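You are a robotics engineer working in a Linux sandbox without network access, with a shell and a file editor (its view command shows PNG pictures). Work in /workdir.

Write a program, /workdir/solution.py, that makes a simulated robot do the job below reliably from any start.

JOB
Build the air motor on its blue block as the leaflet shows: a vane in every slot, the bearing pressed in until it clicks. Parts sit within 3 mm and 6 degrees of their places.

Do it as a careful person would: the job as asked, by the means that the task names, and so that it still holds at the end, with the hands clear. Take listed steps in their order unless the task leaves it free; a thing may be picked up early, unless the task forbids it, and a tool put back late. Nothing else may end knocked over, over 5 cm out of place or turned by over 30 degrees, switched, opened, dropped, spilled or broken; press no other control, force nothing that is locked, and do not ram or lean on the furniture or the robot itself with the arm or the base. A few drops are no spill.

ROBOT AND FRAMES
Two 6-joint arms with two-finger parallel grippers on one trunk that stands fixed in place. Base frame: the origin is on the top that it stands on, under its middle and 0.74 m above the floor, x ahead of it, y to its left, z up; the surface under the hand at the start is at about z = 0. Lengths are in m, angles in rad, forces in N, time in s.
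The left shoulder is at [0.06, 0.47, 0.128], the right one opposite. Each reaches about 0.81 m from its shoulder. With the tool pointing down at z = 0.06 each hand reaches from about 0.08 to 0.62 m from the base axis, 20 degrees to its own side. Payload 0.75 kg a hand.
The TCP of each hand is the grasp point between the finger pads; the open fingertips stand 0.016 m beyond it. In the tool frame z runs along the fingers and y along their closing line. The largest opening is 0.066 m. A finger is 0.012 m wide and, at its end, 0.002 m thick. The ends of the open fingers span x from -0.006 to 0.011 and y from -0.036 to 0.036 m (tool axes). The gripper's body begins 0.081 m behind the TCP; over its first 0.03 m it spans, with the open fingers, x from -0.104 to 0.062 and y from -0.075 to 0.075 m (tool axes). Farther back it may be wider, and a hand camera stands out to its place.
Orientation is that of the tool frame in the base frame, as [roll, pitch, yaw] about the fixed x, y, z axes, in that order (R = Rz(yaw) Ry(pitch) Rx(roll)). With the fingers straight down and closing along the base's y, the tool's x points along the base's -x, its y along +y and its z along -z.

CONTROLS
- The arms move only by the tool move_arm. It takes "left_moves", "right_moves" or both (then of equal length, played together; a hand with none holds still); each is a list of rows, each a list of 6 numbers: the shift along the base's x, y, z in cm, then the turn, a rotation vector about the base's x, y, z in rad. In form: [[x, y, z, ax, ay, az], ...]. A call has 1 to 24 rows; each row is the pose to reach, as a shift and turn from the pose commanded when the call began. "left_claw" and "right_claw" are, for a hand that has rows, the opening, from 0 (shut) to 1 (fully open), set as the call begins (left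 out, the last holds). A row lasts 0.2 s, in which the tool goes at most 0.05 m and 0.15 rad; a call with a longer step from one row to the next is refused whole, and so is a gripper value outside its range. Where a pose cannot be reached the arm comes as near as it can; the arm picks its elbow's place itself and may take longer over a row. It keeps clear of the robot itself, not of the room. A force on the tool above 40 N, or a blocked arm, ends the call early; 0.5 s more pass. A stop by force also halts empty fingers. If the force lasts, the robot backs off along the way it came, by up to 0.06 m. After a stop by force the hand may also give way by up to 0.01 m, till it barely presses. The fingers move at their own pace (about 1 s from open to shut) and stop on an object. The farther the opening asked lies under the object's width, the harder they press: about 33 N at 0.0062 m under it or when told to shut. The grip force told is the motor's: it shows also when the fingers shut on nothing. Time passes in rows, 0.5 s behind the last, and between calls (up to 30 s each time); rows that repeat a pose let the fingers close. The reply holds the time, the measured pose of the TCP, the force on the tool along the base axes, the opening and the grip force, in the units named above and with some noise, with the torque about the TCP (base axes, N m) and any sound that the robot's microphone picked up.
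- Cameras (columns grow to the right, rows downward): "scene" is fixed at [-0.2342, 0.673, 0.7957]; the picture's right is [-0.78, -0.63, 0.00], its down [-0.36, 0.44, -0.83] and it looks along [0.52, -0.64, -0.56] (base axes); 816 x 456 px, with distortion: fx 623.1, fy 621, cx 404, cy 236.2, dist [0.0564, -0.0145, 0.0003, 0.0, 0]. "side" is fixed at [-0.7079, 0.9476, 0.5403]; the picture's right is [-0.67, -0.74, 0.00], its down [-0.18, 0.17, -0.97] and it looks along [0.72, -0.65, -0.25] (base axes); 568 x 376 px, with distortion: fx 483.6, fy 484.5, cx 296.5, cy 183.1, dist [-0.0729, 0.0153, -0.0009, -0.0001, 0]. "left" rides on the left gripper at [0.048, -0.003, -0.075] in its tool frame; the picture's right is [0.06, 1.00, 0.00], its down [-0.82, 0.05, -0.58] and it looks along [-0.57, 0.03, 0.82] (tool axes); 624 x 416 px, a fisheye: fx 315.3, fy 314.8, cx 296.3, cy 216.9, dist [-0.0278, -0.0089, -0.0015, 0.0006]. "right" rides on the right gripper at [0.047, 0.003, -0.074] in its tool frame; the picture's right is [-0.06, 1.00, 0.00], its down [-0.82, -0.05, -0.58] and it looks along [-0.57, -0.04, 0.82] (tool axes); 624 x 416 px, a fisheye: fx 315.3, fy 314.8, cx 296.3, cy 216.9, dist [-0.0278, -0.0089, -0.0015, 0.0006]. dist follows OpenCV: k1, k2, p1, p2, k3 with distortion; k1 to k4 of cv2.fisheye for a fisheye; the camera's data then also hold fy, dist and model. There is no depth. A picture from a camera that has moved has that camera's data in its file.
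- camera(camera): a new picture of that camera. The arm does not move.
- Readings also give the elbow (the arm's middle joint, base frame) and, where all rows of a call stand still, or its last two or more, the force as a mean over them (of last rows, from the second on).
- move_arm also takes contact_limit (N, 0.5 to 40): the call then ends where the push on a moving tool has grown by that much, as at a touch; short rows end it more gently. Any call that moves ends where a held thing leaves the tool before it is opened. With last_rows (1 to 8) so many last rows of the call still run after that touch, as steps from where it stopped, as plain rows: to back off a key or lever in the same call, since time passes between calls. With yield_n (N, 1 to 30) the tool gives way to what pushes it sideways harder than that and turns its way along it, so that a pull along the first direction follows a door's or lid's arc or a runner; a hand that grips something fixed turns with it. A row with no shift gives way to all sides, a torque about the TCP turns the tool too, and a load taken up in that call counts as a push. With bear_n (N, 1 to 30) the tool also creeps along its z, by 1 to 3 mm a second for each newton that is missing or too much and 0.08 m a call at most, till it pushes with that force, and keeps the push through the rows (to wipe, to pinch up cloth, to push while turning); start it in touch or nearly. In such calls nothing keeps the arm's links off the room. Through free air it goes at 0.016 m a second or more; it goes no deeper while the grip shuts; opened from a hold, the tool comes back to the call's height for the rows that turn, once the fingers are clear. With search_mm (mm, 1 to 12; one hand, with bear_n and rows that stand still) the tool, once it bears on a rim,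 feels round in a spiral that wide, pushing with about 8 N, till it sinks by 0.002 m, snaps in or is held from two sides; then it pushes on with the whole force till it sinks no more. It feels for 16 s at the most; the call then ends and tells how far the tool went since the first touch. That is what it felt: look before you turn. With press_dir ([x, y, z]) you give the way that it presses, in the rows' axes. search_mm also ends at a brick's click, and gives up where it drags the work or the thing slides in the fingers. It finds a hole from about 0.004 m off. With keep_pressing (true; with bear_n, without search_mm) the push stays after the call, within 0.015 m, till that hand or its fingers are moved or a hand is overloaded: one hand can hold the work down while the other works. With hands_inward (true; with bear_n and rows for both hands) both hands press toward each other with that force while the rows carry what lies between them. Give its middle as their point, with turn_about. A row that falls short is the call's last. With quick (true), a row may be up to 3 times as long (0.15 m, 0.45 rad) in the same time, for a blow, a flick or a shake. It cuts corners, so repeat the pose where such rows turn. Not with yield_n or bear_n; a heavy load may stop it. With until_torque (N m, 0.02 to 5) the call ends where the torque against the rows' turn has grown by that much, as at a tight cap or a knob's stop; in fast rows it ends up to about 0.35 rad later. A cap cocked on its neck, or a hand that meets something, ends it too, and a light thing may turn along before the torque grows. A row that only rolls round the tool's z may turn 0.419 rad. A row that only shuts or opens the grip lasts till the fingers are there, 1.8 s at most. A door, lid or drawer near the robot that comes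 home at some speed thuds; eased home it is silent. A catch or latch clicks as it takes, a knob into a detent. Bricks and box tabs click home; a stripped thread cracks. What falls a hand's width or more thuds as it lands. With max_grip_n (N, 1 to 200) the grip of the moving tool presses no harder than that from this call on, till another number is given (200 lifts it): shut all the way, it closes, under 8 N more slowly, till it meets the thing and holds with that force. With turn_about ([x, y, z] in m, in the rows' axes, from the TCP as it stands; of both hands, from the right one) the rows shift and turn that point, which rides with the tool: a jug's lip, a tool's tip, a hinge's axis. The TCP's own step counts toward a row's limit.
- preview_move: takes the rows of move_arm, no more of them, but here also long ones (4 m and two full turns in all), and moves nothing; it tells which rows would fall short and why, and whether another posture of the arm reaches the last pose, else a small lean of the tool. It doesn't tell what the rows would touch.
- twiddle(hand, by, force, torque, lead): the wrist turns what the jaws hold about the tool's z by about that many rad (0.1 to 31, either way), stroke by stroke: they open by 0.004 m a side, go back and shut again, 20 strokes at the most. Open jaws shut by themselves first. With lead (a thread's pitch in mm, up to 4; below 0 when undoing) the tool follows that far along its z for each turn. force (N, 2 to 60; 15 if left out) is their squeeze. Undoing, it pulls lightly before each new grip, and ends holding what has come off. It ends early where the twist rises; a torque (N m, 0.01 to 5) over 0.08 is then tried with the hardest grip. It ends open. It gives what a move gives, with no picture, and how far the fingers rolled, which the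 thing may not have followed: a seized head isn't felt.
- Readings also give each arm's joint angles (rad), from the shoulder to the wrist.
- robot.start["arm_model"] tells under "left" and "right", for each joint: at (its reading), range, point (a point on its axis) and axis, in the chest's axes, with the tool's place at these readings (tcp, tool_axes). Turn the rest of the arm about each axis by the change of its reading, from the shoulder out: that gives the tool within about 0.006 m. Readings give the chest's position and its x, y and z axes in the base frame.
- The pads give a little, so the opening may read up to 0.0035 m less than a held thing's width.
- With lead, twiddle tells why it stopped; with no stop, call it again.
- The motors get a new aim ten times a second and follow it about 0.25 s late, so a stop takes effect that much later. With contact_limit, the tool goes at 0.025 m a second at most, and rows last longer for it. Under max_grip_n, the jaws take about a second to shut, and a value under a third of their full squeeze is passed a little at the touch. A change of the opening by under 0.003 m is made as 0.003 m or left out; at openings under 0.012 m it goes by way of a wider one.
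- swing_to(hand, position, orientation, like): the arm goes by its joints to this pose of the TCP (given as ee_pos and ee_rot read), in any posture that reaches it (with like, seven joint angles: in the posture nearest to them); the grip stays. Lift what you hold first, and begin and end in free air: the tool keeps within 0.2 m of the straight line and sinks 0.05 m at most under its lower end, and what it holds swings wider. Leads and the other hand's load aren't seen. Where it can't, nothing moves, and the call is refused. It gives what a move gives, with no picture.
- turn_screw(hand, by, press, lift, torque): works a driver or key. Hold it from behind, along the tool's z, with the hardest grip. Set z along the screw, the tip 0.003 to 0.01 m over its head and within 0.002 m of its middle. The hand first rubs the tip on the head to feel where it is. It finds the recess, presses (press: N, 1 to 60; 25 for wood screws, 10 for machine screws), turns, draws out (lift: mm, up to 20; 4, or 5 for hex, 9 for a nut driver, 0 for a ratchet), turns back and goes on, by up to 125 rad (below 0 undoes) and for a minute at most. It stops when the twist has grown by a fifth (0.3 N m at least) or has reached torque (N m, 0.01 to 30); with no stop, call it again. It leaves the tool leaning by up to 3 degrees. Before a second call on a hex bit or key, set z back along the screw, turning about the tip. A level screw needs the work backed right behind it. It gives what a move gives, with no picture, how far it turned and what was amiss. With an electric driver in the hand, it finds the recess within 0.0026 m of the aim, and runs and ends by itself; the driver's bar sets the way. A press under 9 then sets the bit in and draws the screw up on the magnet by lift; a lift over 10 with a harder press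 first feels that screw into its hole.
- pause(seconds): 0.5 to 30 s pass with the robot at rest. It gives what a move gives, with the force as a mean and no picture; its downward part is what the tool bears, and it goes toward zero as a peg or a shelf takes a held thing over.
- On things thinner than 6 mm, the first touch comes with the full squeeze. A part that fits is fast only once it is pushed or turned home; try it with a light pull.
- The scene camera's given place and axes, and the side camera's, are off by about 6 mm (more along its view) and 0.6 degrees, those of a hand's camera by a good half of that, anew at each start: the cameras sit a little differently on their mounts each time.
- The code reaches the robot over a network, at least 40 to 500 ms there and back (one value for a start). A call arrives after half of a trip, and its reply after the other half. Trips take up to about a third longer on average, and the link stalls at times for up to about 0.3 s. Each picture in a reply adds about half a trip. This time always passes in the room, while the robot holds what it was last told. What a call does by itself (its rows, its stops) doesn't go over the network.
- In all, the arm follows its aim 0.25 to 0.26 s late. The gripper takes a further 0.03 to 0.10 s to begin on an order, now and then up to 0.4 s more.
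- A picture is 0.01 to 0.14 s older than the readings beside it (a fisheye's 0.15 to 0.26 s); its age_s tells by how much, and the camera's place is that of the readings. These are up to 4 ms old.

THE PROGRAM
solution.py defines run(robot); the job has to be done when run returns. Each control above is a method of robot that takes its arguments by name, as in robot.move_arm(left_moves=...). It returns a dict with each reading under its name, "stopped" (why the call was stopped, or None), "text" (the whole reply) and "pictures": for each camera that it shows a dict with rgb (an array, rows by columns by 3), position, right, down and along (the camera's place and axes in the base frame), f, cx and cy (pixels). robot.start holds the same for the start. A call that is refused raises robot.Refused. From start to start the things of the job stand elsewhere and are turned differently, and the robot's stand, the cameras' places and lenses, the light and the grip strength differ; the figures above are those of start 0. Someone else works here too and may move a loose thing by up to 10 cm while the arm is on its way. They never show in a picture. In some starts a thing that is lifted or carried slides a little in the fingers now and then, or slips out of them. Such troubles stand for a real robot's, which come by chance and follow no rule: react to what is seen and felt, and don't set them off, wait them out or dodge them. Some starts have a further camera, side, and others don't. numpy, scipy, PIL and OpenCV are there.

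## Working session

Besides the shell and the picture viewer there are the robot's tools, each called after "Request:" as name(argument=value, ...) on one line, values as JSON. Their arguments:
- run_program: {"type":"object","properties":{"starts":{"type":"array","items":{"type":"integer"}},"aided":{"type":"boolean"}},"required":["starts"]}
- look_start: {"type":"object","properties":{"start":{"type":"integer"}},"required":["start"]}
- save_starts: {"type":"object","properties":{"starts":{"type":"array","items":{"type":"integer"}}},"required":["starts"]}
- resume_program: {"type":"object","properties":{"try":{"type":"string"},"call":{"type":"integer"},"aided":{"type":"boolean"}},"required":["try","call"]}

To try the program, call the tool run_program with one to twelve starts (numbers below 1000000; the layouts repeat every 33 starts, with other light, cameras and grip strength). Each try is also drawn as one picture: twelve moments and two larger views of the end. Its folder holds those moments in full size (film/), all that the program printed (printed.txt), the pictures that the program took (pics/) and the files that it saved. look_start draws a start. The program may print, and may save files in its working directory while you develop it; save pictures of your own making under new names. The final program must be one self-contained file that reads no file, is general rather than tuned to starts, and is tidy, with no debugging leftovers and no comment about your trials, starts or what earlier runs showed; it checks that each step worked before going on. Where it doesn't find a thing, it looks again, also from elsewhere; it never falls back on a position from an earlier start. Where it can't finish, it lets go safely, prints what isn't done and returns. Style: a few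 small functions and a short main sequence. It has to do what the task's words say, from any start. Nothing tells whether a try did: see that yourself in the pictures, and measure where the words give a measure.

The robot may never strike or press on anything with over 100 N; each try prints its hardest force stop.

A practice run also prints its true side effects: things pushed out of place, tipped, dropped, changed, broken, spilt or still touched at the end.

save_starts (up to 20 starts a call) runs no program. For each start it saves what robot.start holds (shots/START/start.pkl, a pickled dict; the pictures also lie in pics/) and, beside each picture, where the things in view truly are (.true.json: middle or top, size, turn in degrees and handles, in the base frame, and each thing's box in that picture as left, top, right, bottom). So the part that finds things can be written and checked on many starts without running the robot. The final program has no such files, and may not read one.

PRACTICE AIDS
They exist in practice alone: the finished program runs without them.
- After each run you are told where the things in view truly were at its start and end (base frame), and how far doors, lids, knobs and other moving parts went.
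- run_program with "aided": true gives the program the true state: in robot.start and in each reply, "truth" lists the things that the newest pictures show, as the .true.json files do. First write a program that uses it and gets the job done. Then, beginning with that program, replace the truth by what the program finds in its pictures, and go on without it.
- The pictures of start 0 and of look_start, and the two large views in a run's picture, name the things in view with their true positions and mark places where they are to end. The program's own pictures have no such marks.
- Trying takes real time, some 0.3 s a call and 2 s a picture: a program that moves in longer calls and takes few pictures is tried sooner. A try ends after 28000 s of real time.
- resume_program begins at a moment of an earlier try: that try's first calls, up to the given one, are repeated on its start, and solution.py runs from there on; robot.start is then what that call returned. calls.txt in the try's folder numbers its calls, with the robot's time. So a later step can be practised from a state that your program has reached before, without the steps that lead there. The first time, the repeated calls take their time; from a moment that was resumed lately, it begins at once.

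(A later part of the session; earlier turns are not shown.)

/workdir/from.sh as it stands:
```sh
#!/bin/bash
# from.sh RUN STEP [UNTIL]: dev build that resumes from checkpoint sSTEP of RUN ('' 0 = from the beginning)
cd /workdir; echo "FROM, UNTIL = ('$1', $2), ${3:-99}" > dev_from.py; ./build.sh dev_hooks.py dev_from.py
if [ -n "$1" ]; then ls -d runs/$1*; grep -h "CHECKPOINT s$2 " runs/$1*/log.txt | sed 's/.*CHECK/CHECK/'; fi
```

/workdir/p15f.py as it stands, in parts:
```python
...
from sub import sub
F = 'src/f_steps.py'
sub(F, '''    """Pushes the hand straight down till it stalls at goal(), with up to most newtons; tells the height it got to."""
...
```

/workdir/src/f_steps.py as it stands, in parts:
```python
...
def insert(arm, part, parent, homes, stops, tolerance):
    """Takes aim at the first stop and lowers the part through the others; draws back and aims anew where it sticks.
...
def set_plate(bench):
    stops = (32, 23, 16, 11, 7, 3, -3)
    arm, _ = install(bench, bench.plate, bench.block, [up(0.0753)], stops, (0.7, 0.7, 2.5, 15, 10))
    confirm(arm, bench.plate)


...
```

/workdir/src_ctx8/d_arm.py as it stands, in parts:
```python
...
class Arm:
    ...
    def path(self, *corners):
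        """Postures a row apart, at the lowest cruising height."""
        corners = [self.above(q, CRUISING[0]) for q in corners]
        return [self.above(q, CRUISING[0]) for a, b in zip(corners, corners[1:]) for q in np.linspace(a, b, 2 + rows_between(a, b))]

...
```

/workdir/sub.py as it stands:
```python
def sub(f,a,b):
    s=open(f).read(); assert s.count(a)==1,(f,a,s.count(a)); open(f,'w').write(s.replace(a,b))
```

```bash
cd /workdir && cp -r src src_ctx15 && python - <<'E'
import sys; sys.path.insert(0,'.')
from sub import sub
sub('src/f_steps.py', "stops = (32, 23, 16, 11, 7, 3, -3)", "stops = (32, 28.5, 23, 16, 11, 7, 3, -3)")
E
./from.sh '' 0; cat dev_hooks.py sm.sh lg.sh; df -h . | tail -1; nproc
```

```text
# ---- dev hooks
import pickle, os, base64, zlib
np.set_printoptions(precision=2, suppress=True, linewidth=200)
_adjust = adjust
DEV = dict(n=0, calls=0); LASTSCORE = []
def adjust(picture, things, frames, cov, reaches):
    x, P, counts = _adjust(picture, things, frames, cov, reaches)
    if DEV.get('quiet'): return x, P, counts
    im = cv2.resize(picture.rgb[..., ::-1].astype(np.uint8), None, fx=2, fy=2, interpolation=cv2.INTER_CUBIC)
    o = np.vstack(list(map(placed, frames(x), visible_outlines(things, frames(x)))))
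    found, normal, seen, ok = picture.edges(o, 2.5)
    uv = picture.pixels(o[:, :3]); good = (ok > 0) & (np.abs(np.sum((uv - found) * normal, 1)) < .9)
    for u, s, g in zip(uv, seen, good):
        if s: cv2.circle(im, tuple(int(v) for v in np.round((u + .5) * 2 - .5)), 1, (0, 255, 0) if g else (0, 0, 255), -1)
    DEV['n'] += 1
    cv2.putText(im, '%d c%d' % (DEV['n'], DEV['calls']), (330, 20), 0, .6, (0, 255, 255), 1)
    cv2.imwrite('ov%03d.jpg' % DEV['n'], im, [cv2.IMWRITE_JPEG_QUALITY, 85])
    print('[%d c%d]' % (DEV['n'], DEV['calls']), end='')
    return x, P, counts
class Counting:
    def __init__(s, robot): note_truth(robot.start.get('truth', [])); s.r = robot; s.start = robot.start; s.Refused = robot.Refused
    def __getattr__(s, name):
        f = getattr(s.r, name)
        def call(*a, **k):
            DEV['calls'] += 1
            if DEV['calls'] > 1200 or DEV.get('troubles', 0) > 5: raise RuntimeError('enough')
            import time; t0 = time.time(); out = f(*a, **k); DEV[name] = DEV.get(name, 0) + time.time() - t0
            if out.get('stopped'): print('STOPPED', out['stopped'])
            if name == 'move_arm':
                side = 'left' if 'left_moves' in k else 'right'
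                open('moves.txt', 'a').write(repr((DEV['calls'], side, len(k[side + '_moves']), out['time_s'], list(out[side + '_joint angles']), list(out[side + '_ft_force']), list(out[side + '_moment']), bool(out.get('stopped')))) + '\n')
            if 'truth' in out: note_truth(out['truth'])
            for l in out.get('text', '').split('\n'):
                if any(w in l.lower() for w in ('click', 'thud', 'sound', 'crack', 'heard')): print('SOUND', l[:200])
            return out
        return call
    def __reduce__(s): return (int, ())
def truth(robot, name):
    return [t for t in robot.start['truth'] if t['name'] == name]
def true_flat(t, z=0): return flat(t['centre'][0], t['centre'][1], np.radians(t['yaw']), z)
class _P(pickle.Pickler):
    def persistent_id(s, o):
        if isinstance(o, Counting): return 'robot'
        if callable(o) and globals().get(getattr(o, '__name__', '')) is o: return 'g:' + o.__name__
class _U(pickle.Unpickler):
    def persistent_load(s, k): return s.robot if k == 'robot' else globals()[k[2:]]
def checkpoint(tag, state):
    _P(open('state_%s.pkl' % tag, 'wb')).dump((state, DEV['calls'])); print('CHECKPOINT', tag, 'call', DEV['calls'])
def restore(robot, run, tag):
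    import glob
    u = _U(open(sorted(glob.glob('/workdir/runs/%s*/state_%s.pkl' % (run, tag)))[-1], 'rb')); u.robot = robot
    state, DEV['calls'] = u.load(); return state
_log = open('log.txt', 'w', buffering=1)
_print = print
def print(*a, **k): _print(*a, **k, file=_log)
def aided_bench(robot):
    b = Bench(robot)
    for t, name in ((b.block, 'motor bench block'), (b.cylinder, 'motor cylinder'), (b.rotor, 'motor rotor'), (b.plate, 'front end plate'), (b.bearing, 'ball bearing'), (b.holder, 'vane holder'), (b.leaflet, 'air motor leaflet'), (b.stand, 'dowel pin')):
        t.put(None, true_flat(truth(robot, name)[0]), LYING * [5, 5, 1, 1, 1, 2])
    b.stand.at = b.stand.at @ pose((-.038, 0, 0))
    return b
def said(arm): return [l for l in arm.reply['text'].split('\n') if not l.startswith(('left', 'chest', 'right', 'time'))]
def tell(*names):
    return [(x['name'].split()[-1], [round(v * 1e3) for v in x['centre']], x['yaw'], x['tilt']) for x in DEV.get('truth', []) if any(x['name'].endswith(n) for n in names) and x['centre'][2] > 0.035]

_track, _best_guess = track, best_guess
def best_guess(arm, picture, things, guesses, least, reaches):
    DEV['quiet'] = True
    try: r = _best_guess(arm, picture, things, guesses, least, reaches)
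    finally: DEV['quiet'] = False
    if r:
        keep = snapshot(*things)
        for t in things: t.cov = np.eye(6) * 1e-12
        arm.fit(picture, things, (2.5,)); recall(keep)
    return r
_look_around = look_around
def look_around(arm, picture, things):
    print(' wide', [(t.name, t.seen, t.fitting) for t in things], end=''); at = things[0].at
    DEV['quiet'] = True
    try: r = _look_around(arm, picture, things)
    finally: DEV['quiet'] = False
    keep = snapshot(*things)
    arm.fit(picture, things, (2.5,)); recall(keep)
    print(' ->', (things[0].at - at)[:3, 3] * 1e3, [(t.seen, t.fitting) for t in things])
    return r
def track(arm, things):
    _P(open('tr_%03d.pkl' % (DEV['calls'] + 1), 'wb')).dump((dict(arm=arm, things=things), DEV['calls']))
    return _track(arm, things)

NAMES = dict(block='motor bench block', cylinder='motor cylinder', rotor='motor rotor', bearing='ball bearing', leaflet='air motor leaflet', pin='dowel pin', vane='rotor vane')
NAMES.update({'lying rotor': 'motor rotor', 'lying cylinder': 'motor cylinder', 'leaning plate': 'front end plate', 'front plate': 'front end plate', 'vane holder': 'vane holder', 'pin stand': 'rotor holder'})
LAST = {}
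def note_truth(T):
    DEV['truth'] = T
    for t in T:
        old = LAST.get(t['name'])
        if old and t['name'] != 'rotor vane' and max(old['centre'][2], t['centre'][2]) < .044 and abs(old['centre'][2] - t['centre'][2]) < .003 and np.linalg.norm(np.subtract(old['centre'], t['centre'])) > .008:
            print('MOVED', t['name'], old['centre'], old['yaw'], '->', t['centre'], t['yaw'], t['tilt'])
        LAST[t['name']] = t
def near_truth(thing, at):
    t = LAST.get(NAMES.get(thing.name))
    return round(1e3 * float(np.linalg.norm(at[:2, 3] - t['centre'][:2]))) if t else None
def off_truth(thing):
    t = LAST.get(NAMES.get(thing.name))
    return t and 'true-off %s %.0f' % (np.round(1e3 * (thing.pose[:2, 3] - t['centre'][:2])), np.degrees(wrap(yaw_of(thing.pose) - np.radians(t['yaw']))))
def held_truth(part):
    c = apply(part.pose, [0, 0, part.height / 2]); T = [t for t in DEV.get('truth', []) if t['name'] == NAMES.get(part.name)]
    t = T and min(T, key=lambda t: np.linalg.norm(c - t['centre']))
    return t and 'true %s tilt %d' % (np.round(1e3 * (t['centre'] - c)), t['tilt'])
def in_motor():
    B = LAST.get('motor bench block')
    if not B: return [[]]
    rel = lambda t: apply(inverse(true_flat(B)), t['centre']) * 1e3
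    inside = [t for t in DEV.get('truth', []) if t is not B and np.linalg.norm(rel(t)[:2]) < 35]
    return ['%s %s %d/%d' % (t['name'].split()[-1][:3], np.round(rel(t)).astype(int), np.degrees(wrap(np.radians(t['yaw'] - B['yaw']))), t['tilt']) for t in inside if t['name'] != 'rotor vane'] + [
        sorted((round(rel(t)[2]), round(float(np.hypot(*rel(t)[:2])), 1), t['tilt']) for t in inside if t['name'] == 'rotor vane')]
def small(views):
    import copy
    out = [(p, copy.copy(q)) for p, q in views]
    for _, q in out: q.rgb, q.mask = q.rgb.astype(np.uint8), q.mask.astype(np.uint8)
    return out
def film(bench):
    DEV['troubles'] = DEV.get('troubles', 0) + 1
    cv2.imwrite('trouble%d.jpg' % DEV['calls'], np.asarray(bench.robot.camera(camera='scene')['pictures']['scene']['rgb'])[..., ::-1])
    print('  truth', [(t['name'].split()[-1], np.round(np.array(t['centre']) * 1e3).astype(int).tolist(), t['tilt']) for t in DEV.get('truth', [])])
def refresh(b):
    class R: start = pickle.load(open('/workdir/shots/0/start.pkl', 'rb'))
    fresh = Bench(R)
    for t, f in zip(b.things, fresh.things):
        for k, v in vars(f).items():
            if k not in ('parent', 'at', 'cov') and (k != 'fallen' or not isinstance(t.fallen, list)) and (k != 'mark' or t is not b.block): setattr(t, k, v)
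    for a in b.arms: a.mishaps = getattr(a, "mishaps", [])
    return b
_attempt, _Bench, _run = attempt, Bench, run
def attempt(bench, step):
    DEV['step'] = DEV.get('step', -1) + 1
    if DEV['step'] < FROM[1] or DEV['step'] > UNTIL: return
    checkpoint('s%d' % DEV['step'], dict(bench=bench)); print('STEP', step.__name__)
    return _attempt(bench, step)
def run(robot):
    import time, traceback
    robot, t0 = Counting(robot), time.time()
    if FROM[0]:
        b = refresh(restore(robot, FROM[0], 's%d' % FROM[1])['bench'])
        globals()['Bench'] = lambda robot: globals().update(Bench=_Bench) or b
    try: _run(robot)
    except RuntimeError: print("ENOUGH")
    except Exception: print(traceback.format_exc())
    print('END', DEV['calls'], round(time.time() - t0), 'cam', round(DEV.get('camera', 0)), 'move', round(DEV.get('move_arm', 0)), 'cpu', round(time.process_time()), in_motor())
#!/bin/bash
# sm.sh RUN: one-screen summary of each start
cd /workdir; for d in runs/$1*; do echo -n "== ${d#runs/}: "; ./lg.sh ${d#runs/} 'xxxx' ${2:-220} | grep -E 'STEP|TROUBLE|AGAIN|MOVED|STOPPED|SOUND|END|ENOUGH|Error| wide|Stopped' | sed -E 's/STEP ([a-z]+_)?([a-z]{3}).*/\2/; s/^STOPPED.*held thing.*/SLIP/; s/^STOPPED.*/STOPPED/; s/.* wide.*/w/; s/Stopped.*/Stopped/; s/TROUBLE [a-z_]+ (the )?/!/; s/SOUND heard: //; s/ cam .* cpu [0-9]+//' | tr -d "'" | tr '\n' ';' ; echo; done
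#!/bin/bash
# lg.sh RUN[_startN] [grep -v pattern] [width]: short log
f=$(ls -d /workdir/runs/$1* | tail -1)/log.txt
[ -d /workdir/runs/$1 ] && f=/workdir/runs/$1/log.txt
sed -E 's/np.float64\(([^)]*)\)/\1/g; s/(\[[0-9]+ c[0-9]+\])+(\[[0-9]+ c[0-9]+\])/\2/; s/ +/ /g; s/\[ /[/g; s/, /,/g; s/\. / /g; s/\.\]/]/g; s/ \]/]/g' $f | grep -Ev "${2:-^ down|^ width}" | cut -c1-${3:-190}
/dev/vda        252G   11G   71G  13% /
2
```

Request:
run_program(starts=[218,219,220,221,222,223,224,225,226,227,228,229], aided=true)

```text
start 218: the program ran to its end; ended at 1135 s after 563 calls; force stops 0; side effects: none; picture: runs/077_start218/film.png
truly, at the start (base frame, m): motor bench block middle [0.363, -0.245, 0.017], turned 53.0 degrees; motor cylinder middle [0.348, 0.101, 0.023], turned 86.0 degrees; dowel pin middle [0.256, 0.192, 0.039], turned -60.0 degrees; motor rotor middle [0.136, -0.009, 0.042], turned 63.0 degrees; rotor vane middle [0.173, -0.146, 0.028], turned -26.0 degrees; rotor vane middle [0.158, -0.179, 0.028], turned -26.0 degrees; rotor vane middle [0.142, -0.211, 0.028], turned -26.0 degrees; rotor vane middle [0.126, -0.244, 0.028], turned -26.0 degrees; rotor vane middle [0.111, -0.276, 0.028], turned -26.0 degrees; rotor vane middle [0.095, -0.309, 0.028], turned -26.0 degrees; front end plate middle [0.363, -0.014, 0.006], turned -125.0 degrees; ball bearing middle [0.251, -0.326, 0.004], turned -172.0 degrees; rotor holder middle [0.237, 0.225, 0.01], turned -60.0 degrees; vane holder middle [0.134, -0.227, 0.009], turned -116.0 degrees
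truly, at the end (base frame, m): motor bench block middle [0.363, -0.245, 0.017], turned 53.0 degrees; motor cylinder middle [0.348, 0.101, 0.023], turned 86.0 degrees; dowel pin middle [0.377, -0.376, 0.002], turned -116.0 degrees; motor rotor middle [0.136, -0.009, 0.042], turned 63.0 degrees; rotor vane middle [0.173, -0.146, 0.028], turned -26.0 degrees; rotor vane middle [0.158, -0.179, 0.028], turned -26.0 degrees; rotor vane middle [0.142, -0.211, 0.028], turned -26.0 degrees; rotor vane middle [0.126, -0.244, 0.028], turned -26.0 degrees; rotor vane middle [0.111, -0.276, 0.028], turned -26.0 degrees; rotor vane middle [0.095, -0.309, 0.028], turned -26.0 degrees; front end plate middle [0.363, -0.014, 0.006], turned -125.0 degrees; ball bearing middle [0.251, -0.326, 0.004], turned -172.0 degrees; fuse stand middle [0.225, 0.84, 0.007], turned 0.0 degrees

start 219: the program ran to its end; ended at 1266 s after 730 calls; force stops 0; side effects: none; picture: runs/077_start219/film.png
truly, at the start (base frame, m): motor bench block middle [0.323, -0.09, 0.017], turned -114.0 degrees; motor cylinder middle [0.194, -0.001, 0.023], turned -108.0 degrees; dowel pin middle [0.314, 0.191, 0.039], turned -61.0 degrees; motor rotor middle [0.094, 0.078, 0.042], turned -97.0 degrees; rotor vane middle [0.134, -0.217, 0.028], turned 18.0 degrees; rotor vane middle [0.146, -0.251, 0.028], turned 18.0 degrees; rotor vane middle [0.157, -0.285, 0.028], turned 18.0 degrees; rotor vane middle [0.169, -0.32, 0.028], turned 18.0 degrees; rotor vane middle [0.18, -0.354, 0.028], turned 18.0 degrees; rotor vane middle [0.191, -0.388, 0.028], turned 18.0 degrees; front end plate middle [0.234, -0.526, 0.006], turned -52.0 degrees; ball bearing middle [0.317, -0.276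, 0.004], turned 170.0 degrees; vane holder middle [0.163, -0.303, 0.009], turned -72.0 degrees; rotor holder middle [0.295, 0.224, 0.01], turned -61.0 degrees; fuse stand middle [0.275, 0.79, 0.007], turned 0.0 degrees
truly, at the end (base frame, m): motor bench block middle [0.323, -0.09, 0.017], turned -114.0 degrees; motor cylinder middle [0.323, -0.09, 0.053], turned -115.0 degrees; dowel pin middle [0.345, -0.1, 0.048], turned -25.0 degrees; motor rotor middle [0.323, -0.09, 0.061], turned 64.0 degrees; rotor vane middle [0.33, -0.076, 0.052], turned -119.0 degrees; rotor vane middle [0.338, -0.089, 0.052], turned -179.0 degrees; rotor vane middle [0.314, -0.077, 0.052], turned -59.0 degrees; rotor vane middle [0.331, -0.103, 0.052], turned 121.0 degrees; rotor vane middle [0.308, -0.091, 0.052], turned 2.0 degrees; rotor vane middle [0.316, -0.105, 0.052], turned -119.0 degrees; front end plate middle [0.323, -0.09, 0.081], turned -113.0 degrees; ball bearing middle [0.323, -0.09, 0.085], turned -179.0 degrees; vane holder middle [0.169, -0.299, 0.009], turned -72.0 degrees

start 220: the program ran to its end; ended at 1130 s after 613 calls; force stops 0; side effects: none; picture: runs/077_start220/film.png
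truly, at the start (base frame, m): motor bench block middle [0.174, -0.091, 0.017], turned -96.0 degrees; motor cylinder middle [0.096, -0.272, 0.023], turned 80.0 degrees; dowel pin middle [0.315, -0.019, 0.039], turned -105.0 degrees; motor rotor middle [0.405, 0.15, 0.042], turned 134.0 degrees; rotor vane middle [0.265, -0.202, 0.028], turned -21.0 degrees; rotor vane middle [0.252, -0.236, 0.028], turned -21.0 degrees; rotor vane middle [0.239, -0.27, 0.028], turned -21.0 degrees; rotor vane middle [0.226, -0.303, 0.028], turned -21.0 degrees; rotor vane middle [0.213, -0.337, 0.028], turned -21.0 degrees; rotor vane middle [0.2, -0.37, 0.028], turned -21.0 degrees; front end plate middle [0.386, -0.423, 0.006], turned 167.0 degrees; ball bearing middle [0.286, -0.563, 0.004], turned -123.0 degrees; vane holder middle [0.232, -0.286, 0.009], turned -111.0 degrees; fuse stand middle [0.225, 0.74, 0.007], turned 0.0 degrees; air motor leaflet middle [0.535, -0.149, 0.133], turned -93.0 degrees
truly, at the end (base frame, m): motor bench block middle [0.174, -0.091, 0.017], turned -96.0 degrees; motor cylinder middle [0.174, -0.092, 0.053], turned -95.0 degrees; dowel pin middle [0.198, -0.094, 0.048], turned -5.0 degrees; motor rotor middle [0.174, -0.091, 0.061], turned 84.0 degrees; rotor vane middle [0.175, -0.077, 0.052], turned 84.0 degrees; rotor vane middle [0.187, -0.085, 0.052], turned -155.0 degrees; rotor vane middle [0.161, -0.083, 0.052], turned -37.0 degrees; rotor vane middle [0.185, -0.1, 0.052], turned 144.0 degrees; rotor vane middle [0.159, -0.098, 0.052], turned -155.0 degrees; rotor vane middle [0.172, -0.105, 0.052], turned -96.0 degrees; front end plate middle [0.174, -0.091, 0.081], turned -96.0 degrees; ball bearing middle [0.174, -0.091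, 0.085], turned -40.0 degrees; fuse stand middle [0.225, 0.74, 0.007], turned 0.0 degrees; vane holder middle [0.238, -0.286, 0.009], turned -109.0 degrees

start 221: the program ran to its end; ended at 1139 s after 656 calls; force stops 0; side effects: none; picture: runs/077_start221/film.png
truly, at the start (base frame, m): motor bench block middle [0.287, 0.052, 0.017], turned -116.0 degrees; motor cylinder middle [0.419, 0.089, 0.023], turned -14.0 degrees; dowel pin middle [0.197, 0.206, 0.039], turned -103.0 degrees; motor rotor middle [0.295, 0.17, 0.042], turned 104.0 degrees; rotor vane middle [0.282, -0.105, 0.028], turned -6.0 degrees; rotor vane middle [0.278, -0.141, 0.028], turned -6.0 degrees; rotor vane middle [0.275, -0.177, 0.028], turned -6.0 degrees; rotor vane middle [0.271, -0.213, 0.028], turned -6.0 degrees; rotor vane middle [0.268, -0.249, 0.028], turned -6.0 degrees; rotor vane middle [0.264, -0.284, 0.028], turned -6.0 degrees; front end plate middle [0.429, -0.32, 0.006], turned -7.0 degrees; ball bearing middle [0.425, -0.04, 0.004], turned -38.0 degrees; vane holder middle [0.273, -0.195, 0.009], turned -96.0 degrees; rotor holder middle [0.206, 0.243, 0.01], turned -103.0 degrees; air motor leaflet middle [0.609, -0.083, 0.133], turned -90.0 degrees
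truly, at the end (base frame, m): motor bench block middle [0.287, 0.052, 0.017], turned -116.0 degrees; motor cylinder middle [0.287, 0.051, 0.053], turned -114.0 degrees; dowel pin middle [0.31, 0.041, 0.048], turned 153.0 degrees; motor rotor middle [0.288, 0.052, 0.061], turned 63.0 degrees; rotor vane middle [0.294, 0.064, 0.052], turned -117.0 degrees; rotor vane middle [0.295, 0.04, 0.052], turned 124.0 degrees; rotor vane middle [0.303, 0.052, 0.052], turned 5.0 degrees; rotor vane middle [0.278, 0.065, 0.052], turned -54.0 degrees; rotor vane middle [0.28, 0.038, 0.052], turned 66.0 degrees; rotor vane middle [0.273, 0.051, 0.052], turned 6.0 degrees; front end plate middle [0.288, 0.051, 0.081], turned -114.0 degrees; ball bearing middle [0.288, 0.051, 0.085], turned -36.0 degrees; rotor holder middle [0.205, 0.241, 0.01], turned -103.0 degrees

start 222: the program ran to its end; ended at 1065 s after 621 calls; force stops 0; side effects: none; picture: runs/077_start222/film.png
truly, at the start (base frame, m): motor bench block middle [0.324, -0.096, 0.017], turned -97.0 degrees; motor cylinder middle [0.236, 0.072, 0.023], turned -72.0 degrees; dowel pin middle [0.193, 0.202, 0.039], turned -63.0 degrees; motor rotor middle [0.137, 0.014, 0.042], turned -129.0 degrees; rotor vane middle [0.177, -0.093, 0.028], turned 1.0 degrees; rotor vane middle [0.178, -0.129, 0.028], turned 1.0 degrees; rotor vane middle [0.178, -0.165, 0.028], turned 1.0 degrees; rotor vane middle [0.179, -0.201, 0.028], turned 1.0 degrees; rotor vane middle [0.179, -0.237, 0.028], turned 1.0 degrees; rotor vane middle [0.18, -0.273, 0.028], turned 1.0 degrees; front end plate middle [0.351, -0.402, 0.006], turned 77.0 degrees; ball bearing middle [0.05, -0.115, 0.004], turned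 -97.0 degrees; rotor holder middle [0.176, 0.236, 0.01], turned -63.0 degrees; vane holder middle [0.178, -0.183, 0.009], turned -89.0 degrees
truly, at the end (base frame, m): motor bench block middle [0.324, -0.096, 0.017], turned -97.0 degrees; motor cylinder middle [0.324, -0.096, 0.053], turned -97.0 degrees; dowel pin middle [0.348, -0.099, 0.048], turned -8.0 degrees; motor rotor middle [0.324, -0.096, 0.061], turned -154.0 degrees; rotor vane middle [0.309, -0.102, 0.052], turned 24.0 degrees; rotor vane middle [0.323, -0.11, 0.052], turned 85.0 degrees; rotor vane middle [0.312, -0.088, 0.052], turned -36.0 degrees; rotor vane middle [0.336, -0.104, 0.052], turned 144.0 degrees; rotor vane middle [0.336, -0.09, 0.052], turned -155.0 degrees; rotor vane middle [0.325, -0.082, 0.052], turned -93.0 degrees; front end plate middle [0.324, -0.095, 0.081], turned -97.0 degrees; ball bearing middle [0.324, -0.095, 0.085], turned -135.0 degrees; fuse stand middle [0.225, 0.84, 0.007], turned 0.0 degrees

start 223: the program ran to its end; ended at 1360 s after 720 calls; force stops 0; side effects: none; picture: runs/077_start223/film.png
truly, at the start (base frame, m): motor bench block middle [0.293, 0.02, 0.017], turned -144.0 degrees; motor cylinder middle [0.287, -0.219, 0.023], turned -133.0 degrees; dowel pin middle [0.279, 0.205, 0.039], turned -85.0 degrees; motor rotor middle [0.142, 0.16, 0.042], turned -133.0 degrees; rotor vane middle [0.082, -0.125, 0.028], turned 19.0 degrees; rotor vane middle [0.094, -0.159, 0.028], turned 19.0 degrees; rotor vane middle [0.105, -0.194, 0.028], turned 19.0 degrees; rotor vane middle [0.117, -0.228, 0.028], turned 19.0 degrees; rotor vane middle [0.129, -0.262, 0.028], turned 19.0 degrees; rotor vane middle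 [0.14, -0.296, 0.028], turned 19.0 degrees; front end plate middle [0.194, -0.421, 0.006], turned -159.0 degrees; ball bearing middle [0.36, -0.407, 0.004], turned -137.0 degrees; air motor leaflet middle [0.544, -0.032, 0.133], turned -93.0 degrees; rotor holder middle [0.276, 0.243, 0.01], turned -85.0 degrees; vane holder middle [0.111, -0.211, 0.009], turned -71.0 degrees
truly, at the end (base frame, m): motor bench block middle [0.293, 0.02, 0.017], turned -144.0 degrees; motor cylinder middle [0.294, 0.019, 0.053], turned -146.0 degrees; dowel pin middle [0.308, -0.001, 0.055], turned -144.0 degrees; motor rotor middle [0.293, 0.019, 0.061], turned -143.0 degrees; rotor vane middle [0.28, 0.01, 0.052], turned 36.0 degrees; rotor vane middle [0.294, 0.005, 0.052], turned 97.0 degrees; rotor vane middle [0.304, 0.027, 0.052], turned 36.0 degrees; rotor vane middle [0.291, 0.034, 0.052], turned 96.0 degrees; rotor vane middle [0.279, 0.025, 0.052], turned -23.0 degrees; rotor vane middle [0.307, 0.013, 0.052], turned -22.0 degrees; front end plate middle [0.293, 0.019, 0.081], turned -143.0 degrees; ball bearing middle [0.293, 0.019, 0.085], turned -39.0 degrees; rotor holder middle [0.275, 0.242, 0.01], turned -86.0 degrees

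start 224: the program ran to its end; ended at 31 s after 25 calls; force stops 0; side effects: none; picture: runs/077_start224/film.png
truly, at the start (base frame, m): motor bench block middle [0.14, 0.022, 0.017], turned 8.0 degrees; motor cylinder middle [0.307, -0.025, 0.023], turned 65.0 degrees; dowel pin middle [0.371, 0.173, 0.039], turned -112.0 degrees; motor rotor middle [0.15, 0.152, 0.042], turned -112.0 degrees; rotor vane middle [0.146, -0.217, 0.028], turned 11.0 degrees; rotor vane middle [0.153, -0.253, 0.028], turned 11.0 degrees; rotor vane middle [0.16, -0.288, 0.028], turned 11.0 degrees; rotor vane middle [0.167, -0.323, 0.028], turned 11.0 degrees; rotor vane middle [0.174, -0.358, 0.028], turned 11.0 degrees; rotor vane middle [0.181, -0.394, 0.028], turned 11.0 degrees; front end plate middle [0.411, 0.089, 0.006], turned 90.0 degrees; ball bearing middle [0.341, -0.233, 0.004], turned -100.0 degrees; rotor holder middle [0.385, 0.208, 0.01], turned -112.0 degrees; air motor leaflet middle [0.587, -0.069, 0.133], turned -88.0 degrees; vane holder middle [0.164, -0.305, 0.009], turned -79.0 degrees
truly, at the end (base frame, m): motor bench block middle [0.14, 0.022, 0.017], turned 8.0 degrees; motor cylinder middle [0.307, -0.025, 0.023], turned 65.0 degrees; dowel pin middle [0.371, 0.173, 0.039], turned -112.0 degrees; motor rotor middle [0.15, 0.152, 0.042], turned -112.0 degrees; rotor vane middle [0.146, -0.217, 0.028], turned 11.0 degrees; rotor vane middle [0.153, -0.253, 0.028], turned 11.0 degrees; rotor vane middle [0.16, -0.288, 0.028], turned 11.0 degrees; rotor vane middle [0.167, -0.323, 0.028], turned 11.0 degrees; rotor vane middle [0.174, -0.358, 0.028], turned 11.0 degrees; rotor vane middle [0.181, -0.394, 0.028],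 turned 11.0 degrees; front end plate middle [0.411, 0.089, 0.006], turned 90.0 degrees; ball bearing middle [0.341, -0.233, 0.004], turned -100.0 degrees; rotor holder middle [0.385, 0.208, 0.01], turned -112.0 degrees; air motor leaflet middle [0.587, -0.069, 0.133], turned -88.0 degrees; vane holder middle [0.164, -0.305, 0.009], turned -79.0 degrees
  r = _umath_linalg.det(a, signature=signature)

start 225: the program ran to its end; ended at 1635 s after 762 calls; force stops 0; side effects: none; picture: runs/077_start225/film.png
truly, at the start (base frame, m): motor bench block middle [0.337, 0.061, 0.017], turned -123.0 degrees; motor cylinder middle [0.195, 0.019, 0.023], turned 22.0 degrees; dowel pin middle [0.233, 0.223, 0.039], turned -115.0 degrees; motor rotor middle [0.106, 0.168, 0.042], turned -157.0 degrees; rotor vane middle [0.138, -0.223, 0.028], turned 26.0 degrees; rotor vane middle [0.153, -0.255, 0.028], turned 26.0 degrees; rotor vane middle [0.169, -0.287, 0.028], turned 26.0 degrees; rotor vane middle [0.185, -0.319, 0.028], turned 26.0 degrees; rotor vane middle [0.201, -0.352, 0.028], turned 26.0 degrees; rotor vane middle [0.217, -0.384, 0.028], turned 26.0 degrees; front end plate middle [0.256, -0.112, 0.006], turned -163.0 degrees; ball bearing middle [0.119, -0.02, 0.004], turned 161.0 degrees; air motor leaflet middle [0.575, 0.03, 0.133], turned -90.0 degrees; rotor holder middle [0.248, 0.258, 0.01], turned -115.0 degrees; vane holder middle [0.177, -0.303, 0.009], turned -64.0 degrees
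truly, at the end (base frame, m): motor bench block middle [0.337, 0.061, 0.017], turned -123.0 degrees; motor cylinder middle [0.337, 0.06, 0.053], turned -122.0 degrees; dowel pin middle [0.358, 0.047, 0.048], turned 173.0 degrees; motor rotor middle [0.337, 0.06, 0.061], turned -1.0 degrees; rotor vane middle [0.352, 0.06, 0.052], turned 180.0 degrees; rotor vane middle [0.346, 0.075, 0.052], turned -119.0 degrees; rotor vane middle [0.33, 0.074, 0.052], turned -60.0 degrees; rotor vane middle [0.321, 0.061, 0.052], turned 0.0 degrees; rotor vane middle [0.329, 0.047, 0.052], turned 60.0 degrees; rotor vane middle [0.344, 0.047, 0.052], turned 118.0 degrees; front end plate middle [0.337, 0.06, 0.081], turned -121.0 degrees; ball bearing middle [0.337, 0.06, 0.085], turned -119.0 degrees; vane holder middle [0.184, -0.303, 0.009], turned -63.0 degrees; rotor holder middle [0.249, 0.257, 0.01], turned -114.0 degrees

start 226: the program ran to its end; ended at 1151 s after 634 calls; force stops 0; side effects: none; picture: runs/077_start226/film.png
truly, at the start (base frame, m): motor bench block middle [0.182, -0.015, 0.017], turned 90.0 degrees; motor cylinder middle [0.046, 0.155, 0.023], turned 156.0 degrees; dowel pin middle [0.303, 0.236, 0.039], turned -70.0 degrees; motor rotor middle [0.345, 0.151, 0.042], turned 10.0 degrees; rotor vane middle [0.254, -0.139, 0.028], turned -25.0 degrees; rotor vane middle [0.239, -0.172, 0.028], turned -25.0 degrees; rotor vane middle [0.224, -0.205, 0.028], turned -25.0 degrees; rotor vane middle [0.209, -0.237, 0.028], turned -25.0 degrees; rotor vane middle [0.194, -0.27, 0.028], turned -25.0 degrees; rotor vane middle [0.178, -0.303, 0.028], turned -25.0 degrees; front end plate middle [0.341, 0.018, 0.006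], turned 56.0 degrees; ball bearing middle [0.349, -0.318, 0.004], turned 36.0 degrees; air motor leaflet middle [0.575, -0.124, 0.133], turned -95.0 degrees; vane holder middle [0.216, -0.221, 0.009], turned -115.0 degrees; rotor holder middle [0.29, 0.272, 0.01], turned -70.0 degrees
truly, at the end (base frame, m): motor bench block middle [0.182, -0.015, 0.017], turned 90.0 degrees; motor cylinder middle [0.182, -0.014, 0.053], turned 91.0 degrees; motor rotor middle [0.182, -0.015, 0.061], turned -30.0 degrees; rotor vane middle [0.182, -0.001, 0.052], turned 90.0 degrees; rotor vane middle [0.194, -0.008, 0.052], turned -150.0 degrees; rotor vane middle [0.17, -0.008, 0.052], turned -31.0 degrees; rotor vane middle [0.194, -0.022, 0.052], turned 150.0 degrees; rotor vane middle [0.169, -0.022, 0.052], turned 30.0 degrees; rotor vane middle [0.182, -0.03, 0.052], turned -91.0 degrees; front end plate middle [0.182, -0.015, 0.081], turned 90.0 degrees; ball bearing middle [0.182, -0.015, 0.085], turned 66.0 degrees; rotor holder middle [0.29, 0.271, 0.01], turned -70.0 degrees

start 227: the program ran to its end; ended at 1221 s after 620 calls; force stops 0; side effects: none; picture: runs/077_start227/film.png
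truly, at the start (base frame, m): motor bench block middle [0.177, 0.034, 0.017], turned 163.0 degrees; motor cylinder middle [0.394, 0.058, 0.023], turned -16.0 degrees; dowel pin middle [0.119, 0.25, 0.039], turned -84.0 degrees; motor rotor middle [0.108, 0.177, 0.042], turned 30.0 degrees; rotor vane middle [0.083, -0.087, 0.028], turned 30.0 degrees; rotor vane middle [0.101, -0.118, 0.028], turned 30.0 degrees; rotor vane middle [0.119, -0.149, 0.028], turned 30.0 degrees; rotor vane middle [0.138, -0.18, 0.028], turned 30.0 degrees; rotor vane middle [0.156, -0.211, 0.028], turned 30.0 degrees; rotor vane middle [0.174, -0.243, 0.028], turned 30.0 degrees; front end plate middle [0.297, -0.153, 0.006], turned 13.0 degrees; ball bearing middle [0.31, -0.345, 0.004], turned 137.0 degrees; air motor leaflet middle [0.57, 0.093, 0.133], turned -90.0 degrees; vane holder middle [0.128, -0.165, 0.009], turned -60.0 degrees; rotor holder middle [0.115, 0.288, 0.01], turned -84.0 degrees
truly, at the end (base frame, m): motor bench block middle [0.177, 0.034, 0.017], turned 163.0 degrees; motor cylinder middle [0.176, 0.034, 0.053], turned 164.0 degrees; motor rotor middle [0.176, 0.034, 0.061], turned 166.0 degrees; front end plate middle [0.177, 0.034, 0.081], turned 163.0 degrees; ball bearing middle [0.177, 0.034, 0.085], turned -149.0 degrees; rotor holder middle [0.115, 0.287, 0.01], turned -84.0 degrees

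start 228: the program ran to its end; ended at 1351 s after 617 calls; force stops 0; side effects: none; picture: runs/077_start228/film.png
truly, at the start (base frame, m): motor bench block middle [0.18, 0.068, 0.017], turned -103.0 degrees; motor cylinder middle [0.321, -0.006, 0.023], turned -8.0 degrees; dowel pin middle [0.206, 0.246, 0.039], turned -82.0 degrees; motor rotor middle [0.382, 0.1, 0.042], turned -61.0 degrees; rotor vane middle [0.218, -0.163, 0.028], turned -34.0 degrees; rotor vane middle [0.198, -0.193, 0.028], turned -34.0 degrees; rotor vane middle [0.178, -0.223, 0.028], turned -34.0 degrees; rotor vane middle [0.158, -0.253, 0.028], turned -34.0 degrees; rotor vane middle [0.138, -0.283, 0.028], turned -34.0 degrees; rotor vane middle [0.118, -0.313, 0.028], turned -34.0 degrees; front end plate middle [0.341, -0.267, 0.006], turned -62.0 degrees; ball bearing middle [0.394, 0.026, 0.004], turned -35.0 degrees; air motor leaflet middle [0.592, 0.051, 0.133], turned -89.0 degrees; vane holder middle [0.168, -0.238, 0.009], turned -124.0 degrees; rotor holder middle [0.201, 0.283, 0.01], turned -82.0 degrees
truly, at the end (base frame, m): motor bench block middle [0.18, 0.068, 0.017], turned -103.0 degrees; motor cylinder middle [0.18, 0.069, 0.053], turned -102.0 degrees; dowel pin middle [0.204, 0.063, 0.048], turned 167.0 degrees; motor rotor middle [0.18, 0.068, 0.061], turned -44.0 degrees; rotor vane middle [0.195, 0.073, 0.052], turned -163.0 degrees; rotor vane middle [0.17, 0.078, 0.052], turned -44.0 degrees; rotor vane middle [0.183, 0.082, 0.052], turned -104.0 degrees; rotor vane middle [0.19, 0.058, 0.052], turned -44.0 degrees; rotor vane middle [0.166, 0.065, 0.052], turned 16.0 degrees; rotor vane middle [0.176, 0.054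, 0.052], turned 77.0 degrees; front end plate middle [0.179, 0.068, 0.081], turned -100.0 degrees; ball bearing middle [0.179, 0.068, 0.085], turned -75.0 degrees; rotor holder middle [0.201, 0.283, 0.01], turned -82.0 degrees

start 229: the program ran to its end; ended at 1265 s after 642 calls; force stops 0; side effects: none; picture: runs/077_start229/film.png
truly, at the start (base frame, m): motor bench block middle [0.221, -0.144, 0.017], turned 132.0 degrees; motor cylinder middle [0.357, -0.359, 0.023], turned 115.0 degrees; dowel pin middle [0.28, 0.05, 0.039], turned -89.0 degrees; motor rotor middle [0.368, 0.077, 0.042], turned -152.0 degrees; rotor vane middle [0.249, -0.333, 0.028], turned -11.0 degrees; rotor vane middle [0.242, -0.368, 0.028], turned -11.0 degrees; rotor vane middle [0.236, -0.403, 0.028], turned -11.0 degrees; rotor vane middle [0.229, -0.439, 0.028], turned -11.0 degrees; rotor vane middle [0.222, -0.474, 0.028], turned -11.0 degrees; rotor vane middle [0.215, -0.509, 0.028], turned -11.0 degrees; front end plate middle [0.411, -0.133, 0.006], turned 75.0 degrees; ball bearing middle [0.339, -0.277, 0.004], turned -74.0 degrees; vane holder middle [0.232, -0.421, 0.009], turned -101.0 degrees; fuse stand middle [0.275, 0.69, 0.007], turned 0.0 degrees; air motor leaflet middle [0.595, -0.226, 0.133], turned -87.0 degrees
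truly, at the end (base frame, m): motor bench block middle [0.221, -0.144, 0.017], turned 132.0 degrees; motor cylinder middle [0.221, -0.144, 0.053], turned 133.0 degrees; dowel pin middle [0.203, -0.161, 0.048], turned -105.0 degrees; motor rotor middle [0.221, -0.144, 0.061], turned -168.0 degrees; rotor vane middle [0.225, -0.131, 0.052], turned 72.0 degrees; rotor vane middle [0.239, -0.14, 0.052], turned -171.0 degrees; rotor vane middle [0.209, -0.131, 0.052], turned -49.0 degrees; rotor vane middle [0.231, -0.156, 0.052], turned 130.0 degrees; rotor vane middle [0.207, -0.147, 0.052], turned 11.0 degrees; front end plate middle [0.221, -0.144, 0.081], turned 133.0 degrees; ball bearing middle [0.221, -0.144, 0.085], turned -60.0 degrees; vane holder middle [0.238, -0.423, 0.009], turned -100.0 degrees
```

```bash
cd /workdir && ls runs | tail -13 && ./sm.sh 077
```

```text
076_start212
077_start218
077_start219
077_start220
077_start221
077_start222
077_start223
077_start224
077_start225
077_start226
077_start227
077_start228
077_start229
== 077_start218: ove;bea;par;pin;[53 c118] AGAIN;[60 c129] AGAIN; AGAIN; AGAIN; AGAIN; AGAIN; AGAIN; AGAIN;!pin does not go in; AGAIN; AGAIN; AGAIN; AGAIN; AGAIN; AGAIN; AGAIN; AGAIN;!pin does not go in; AGAIN; AGAIN; AGAIN; AGAIN; AGAIN; AGAIN; AGAIN; AGAIN;!pin does not go in; AGAIN; AGAIN; AGAIN; AGAIN; AGAIN; AGAIN; AGAIN; AGAIN;!pin does not go in;Stopped;END 563 1897 [[]];
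== 077_start219: ove;bea;par;pin; AGAIN;cyl;SLIP;!arm met something on its way; AGAIN;pin;rot;rot;van;[158 c366] AGAIN;van;van;van;[205 c482] AGAIN;[209 c489] AGAIN;van;van;van;pla;[276 c652] AGAIN;bea;bea;snap;END 730 2171 [cyl [0 0 53] 0/0,pin [0 24 48] 89/0,rot [0 0 61] 178/0,pla [0 0 81] 0/0,bea [0 0 85] -65/0,[(52,15.0,0),(52,15.0,0),(52,15.3,0),(52,15.7,0),(52,15.8,0),(52,16.6,0)]];
== 077_start220: ove;bea;par;pin;cyl;pin;rot;rot;van;van;van;van;van;van;van;pla;bea;bea;snap;END 613 1808 [cyl [1 0 53] 0/0,pin [0 24 48] 90/1,rot [0 0 61] -180/0,pla [0 0 81] 0/0,bea [0 0 85] 55/0,[(52,14.0,0),(52,14.1,0),(52,14.2,0),(52,14.3,0),(52,15.3,0),(52,16.6,0)]];
== 077_start221: ove;bea;par;pin;cyl;pin;rot;rot;van;van;van;van;van;w;van;w;van;pla;bea;bea;snap;END 656 1861 [cyl [1 0 53] 2/0,pin [0 25 48] -90/1,rot [0 1 61] 179/0,pla [0 1 81] 2/0,bea [0 1 85] 80/0,[(52,13.9,0),(52,14.0,0),(52,14.4,0),(52,15.7,0),(52,15.8,0),(52,16.0,0)]];
== 077_start222: ove;bea;par;pin;cyl;pin;rot;rot;van;[138 c322] AGAIN;van;van;van;van;van;van;pla;bea;bea;snap;END 621 1786 [cyl [0 0 53] 0/0,pin [0 24 48] 89/1,rot [0 0 61] -57/0,pla [-1 0 81] 0/0,bea [-1 0 85] -38/0,[(52,13.4,0),(52,14.0,0),(52,14.0,0),(52,14.4,0),(52,14.4,0),(52,16.2,0)]];
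== 077_start223: ove;bea;par;pin;cyl; AGAIN; AGAIN;pin;rot; AGAIN;rot;van;[153 c345] AGAIN;[157 c352] AGAIN;van;van;van;van;van;[242 c560] AGAIN;van;pla;bea;bea;snap;END 720 2229 [cyl [0 1 53] -2/0,pin [0 26 55] 0/1,rot [1 1 61] 0/0,pla [1 1 81] 0/0,bea [1 1 85] 104/0,[(52,13.0,0),(52,14.1,0),(52,14.9,0),(52,15.0,0),(52,15.7,0),(52,16.4,0)]];
== 077_start224: ove;!SVD did not converge;!SVD did not converge;!SVD did not converge;!SVD did not converge;Stopped; raise LinAlgError("SVD did not converge");numpy.linalg.LinAlgError: SVD did not converge;END 25 48 [[]];
== 077_start225: ove;bea;par;pin;[47 c117] AGAIN;[52 c124] AGAIN;cyl; AGAIN;pin;rot;rot;van;w;van;van;w;van;van;van;van;pla;bea;w;bea;snap;END 762 2568 [cyl [1 1 53] 0/0,pin [0 25 48] -63/1,rot [1 1 61] 122/0,pla [1 1 81] 2/0,bea [1 1 85] 4/0,[(52,14.8,0),(52,15.0,0),(52,15.7,0),(52,16.0,0),(52,16.1,0),(52,16.6,0)]];
== 077_start226: ove;bea;par;pin;cyl;MOVED motor cylinder [0.046,0.155,0.023] 156.0 -> [0.067,0.069,0.023] 155.0 0;w;!cylinder cannot be seen;pin;rot;rot;van;van;van;van;van;van;van;pla;bea;bea;snap;END 634 1883 [cyl [1 0 53] 0/0,pin [0 25 48] -121/1,rot [0 0 61] -119/0,pla [0 0 81] 0/0,bea [0 0 85] -24/0,[(52,13.9,0),(52,13.9,0),(52,13.9,0),(52,14.0,0),(52,14.8,0),(52,15.0,0)]];
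== 077_start227: ove;bea;par;pin;cyl;pin;w;w;rot;w;rot;van;w;van;van;van;van;van;van;pla;w;bea;bea;snap;END 620 1994 [cyl [1 0 53] 0/0,pin [0 24 49] -121/0,rot [1 0 61] 2/0,pla [0 0 81] 0/0,bea [0 0 85] 48/0,[(52,13.6,0),(52,14.2,0),(52,14.6,0),(52,14.9,0),(52,15.5,0),(52,15.5,0)]];
== 077_start228: ove;bea;par;pin;cyl;pin;rot;rot;van;van;van;van;van;van; AGAIN;van;pla;bea;bea;snap;END 617 2163 [cyl [-1 0 53] 0/0,pin [-1 25 48] -90/1,rot [0 0 61] 58/0,pla [0 -1 81] 2/0,bea [0 -1 85] 27/0,[(52,14.1,0),(52,14.1,0),(52,14.3,0),(52,14.3,0),(52,14.6,0),(52,15.8,0)]];
== 077_start229: ove;bea;par;pin;w;cyl;pin;rot;w; AGAIN; AGAIN;rot;van;van;van;van;van;van;van;pla;bea;bea;snap;END 642 2043 [cyl [0 0 53] 0/0,pin [-1 25 48] 122/0,rot [0 0 61] 59/0,pla [0 0 81] 0/0,bea [0 0 85] 167/0,[(52,13.6,0),(52,14.3,0),(52,14.9,0),(52,15.6,0),(52,17.7,0),(52,18.4,0)]];
```

```bash
cd /workdir && ./lg.sh 077_start224 'xxx' 200 | tail -50; ./lg.sh 077_start218 'xxx' 170 | sed -n '/STEP set_pin/,$p' | head -50
```

```text
leaflet 0.83 29
overview true-off [5 12] -1
TROUBLE overview SVD did not converge
 truth [('block',[140,22,17],0),('cylinder',[307,-25,23],0),('pin',[371,173,39],0),('rotor',[150,152,42],0),('vane',[146,-217,28],0),('vane',[153,-253,28],0),('vane',[160,-288,28],0),('vane',[167,-323
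leaflet 0.83 29
overview true-off [5 12] -1
TROUBLE overview SVD did not converge
 truth [('block',[140,22,17],0),('cylinder',[307,-25,23],0),('pin',[371,173,39],0),('rotor',[150,152,42],0),('vane',[146,-217,28],0),('vane',[153,-253,28],0),('vane',[160,-288,28],0),('vane',[167,-323
leaflet 0.83 29
overview true-off [5 12] -1
TROUBLE overview SVD did not converge
 truth [('block',[140,22,17],0),('cylinder',[307,-25,23],0),('pin',[371,173,39],0),('rotor',[150,152,42],0),('vane',[146,-217,28],0),('vane',[153,-253,28],0),('vane',[160,-288,28],0),('vane',[167,-323
leaflet 0.83 29
overview true-off [5 12] -1
TROUBLE overview SVD did not converge
 truth [('block',[140,22,17],0),('cylinder',[307,-25,23],0),('pin',[371,173,39],0),('rotor',[150,152,42],0),('vane',[146,-217,28],0),('vane',[153,-253,28],0),('vane',[160,-288,28],0),('vane',[167,-323
Stopped,as SVD did not converge Not done: overview,get bearings,find parts,set pin,set cylinder,press pin,set rotor,square rotor,set vane,set vane,set vane,set vane,set vane,set vane,check vanes,set p
Traceback (most recent call last):
 File "solution.py",line 2005,in run
 try: _run(robot)
 ~~~~^^^^^^^
 File "solution.py",line 1859,in run
 arm.park()
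 ~~~~~~~~^^
 File "solution.py",line 828,in park
 self.parked = self.follow([*self.route(goal),goal])
 ~~~~~~~~~~^^^^^^
 File "solution.py",line 805,in route
 direct = [self.above(q,CRUISING) for q in path_through(self.above(self.aim,CRUISING),self.above(goal,CRUISING))]
 ~~~~~~~~~~~~^^^^^^^^^^^^^^^^^^^^^^^^^^^^^^^^^^^^^^^^^^^^^^^^^^^^^^^^^^^^
 File "solution.py",line 585,in path_through
 return [q for a,b in zip(corners,corners[1:]) for q in np.linspace(a,b,3 + int(rows_between(a,b)))]
 ~~~~~~~~~~~~^^^^^^
 File "solution.py",line 575,in rows_between
 most = max(max(np.linalg.norm(step[:3,3]) / 0.036,np.linalg.norm(turn_of(step)) / 0.13) for step in steps)
 File "solution.py",line 575,in <genexpr>
 most = max(max(np.linalg.norm(step[:3,3]) / 0.036,np.linalg.norm(turn_of(step)) / 0.13) for step in steps)
 ~~~~~~~^^^^^^
 File "solution.py",line 65,in turn_of
 return Rotation.from_matrix(T[:3,:3]).as_rotvec()
 ~~~~~~~~~~~~~~~~~~~~^^^^^^^^^^^
 File "scipy/spatial/transform/_rotation.pyx",line 1159,in scipy.spatial.transform._rotation.Rotation.from_matrix
numpy.linalg.LinAlgError: SVD did not converge

END 25 48 cam 16 move 21 cpu 10 [[]]
STEP set_pin
 guesses pin stand [0.6,0.94]
[38 c91] spot pin stand True 78 77 [-0.3 -0.31] true-off [2 -1] -0
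plan pin right 4.17 lean 0.75 [1.29 0.84 1.05 -0.01 0.52 -0.1] [1.11 0.17 2.13 -0.99 1.02 2.04]
[39 c97] settle pin [5.7 -2.1 1.6 10 3.4] [(75,72),(45,44)]
[40 c99] settle pin [0.5 -0.5 -3.5 8.4 2.4] [(75,71),(45,45)]
[41 c101] settle pin [-1.3 -1.3 0.9 3.7 4.8] [(73,72),(45,45)]
[42 c104] round [-0.23 -0.1 -1.47 17.04 0.95] [(59,53),(45,45)]
 width 0.0023 28.3
[43 c107] guesses pin [0.84,0.76,-0.07,0.17,0.74,0.75,0.7,0.21]
 held 49 48 [0.11 0 0.35 2.71 1.24] true [-1 -1 -1] tilt 1
[44 c110] guesses pin [0.6,0.71,-0.07,-0.13,0.68,0.51,0.62,0.03]
[45 c110] peek pin 50 47 [2.21 -2.61 2.45 54.13 -3.07] true [0 -5 -4] tilt 2 
[46 c112] guesses pin [0.45,0.63,0.62,0.16,-0.11,0.6,0.61,0.51,0.57]
[47 c112] peek pin 50 49 [-1.16 1.4 -1.23 12.99 1.05] true [-2 -3 -2] tilt 0 
[48 c114] guesses pin [0.61,0.49,0.71,0.51,-0.08,-0.16,0.5,0.49,0.34,0.06]
[49 c114] peek pin 50 43 [2.84 -3.32 2.83 14.72 -4.93] true [1 -5 -7] tilt 0 
[50 c116] guesses pin [0.7,0.53,0.61,0.53,0.73,0.11,-0.1,0.58,0.72,0.43,0.28]
[51 c116] peek pin 50 42 [2.64 -3.01 2.47 35.41 -7.41] true [4 -6 -7] tilt 1 
[52 c118] guesses pin [0.45,0.68,0.36,-0.15,0.65,0.58,0.55,0.54]
[53 c118] AGAIN
[54 c121] guesses pin [0.45,0.68,0.33,-0.15,0.41,0.6,0.34,0.58]
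[55 c121] peek pin 51 47 [-2.63 2.89 -2.32 12.57 4.05] true [2 -5 -6] tilt 7 
[56 c123] guesses pin [0.85,0.75,0.75,0.36,-0.13,0.72,0.74,0.45,0.64]
 peek pin 51 49 [0.21 -0.28 0.27 1.83 -0.32] true [1 -5 -4] tilt 6 
[57 c125] guesses pin [0.66,0.58,0.36,-0.14,0.43,0.63,0.47,0.27]
 settle pin [0.2 0.3 8.1 2.3 -6.7] [(146,96),(51,39)]
[58 c127] guesses pin [0.72,0.7,0.31,-0.14,0.6,0.7,0.4,0.31]
 settle pin [0 0.6 0.1 3.3 4.9] [(151,95),(51,41)]
[59 c129] guesses pin [0.72,0.74,0.58,-0.14,0.59,0.7,0.58,0.22]
[60 c129] AGAIN
[61 c132] guesses pin [0.67,0.58,0.29,-0.16,0.4,0.62,0.46,0.66]
 peek pin 50 42 [0.3 -0.25 0.28 2.01 0.46] true [2 -5 -6] tilt 6 
[62 c134] settle block [1 -0.5 10 5.8 -1.2] [(154,94)]
[63 c136] settle block [-0.7 0.6 0.1 4.1 -1.3] [(159,94)]
[64 c138] settle block [-0 -0.3 -0 0.3 4.8] [(159,94)]
[65 c140] lower pin 12.4 [-2 -0.2 7.5 13.2 9.9] 11.4 [(152,87),(50,39)] true [2 -5 -5] tilt 7
 AGAIN
[66 c143] guesses pin [0.85,0.76,0.28,-0.16,0.64,0.73,0.4,0.65]
 peek pin 50 48 [-0.02 0.03 -0.12 2.56 0.07] true [2 -5 -5] tilt 6 
[67 c145] settle block [-0.2 -0 11.1 2.4 1.1] [(151,81)]
[68 c147] settle block [0.4 1.5 0.1 1.5 -4] [(159,88)]
[69 c149] settle block [0.6 -0.7 -0.1 4.6 -0.8] [(159,91)]
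[70 c151] settle block [0.1 -0.6 -0.1 1.7 4.7] [(159,89)]
[71 c153] lower pin 12.4 [-1.8 -0.3 7.4 13.7 8.9] 11.9 [(152,86),(50,41)] true [2 -5 -5] tilt 7
 AGAIN
[72 c156] guesses pin [0.85,0.76,0.34,-0.16,0.64,0.71,0.4,0.65]
 peek pin 51 48 [-0.19 0.16 -0.18 1.12 -0.31] true [2 -5 -5] tilt 6 
[73 c158] settle block [1 0.3 12.1 7 -4.3] [(151,90)]
[74 c160] settle block [0.7 0.1 -0.4 2.1 7.4] [(159,92)]
```

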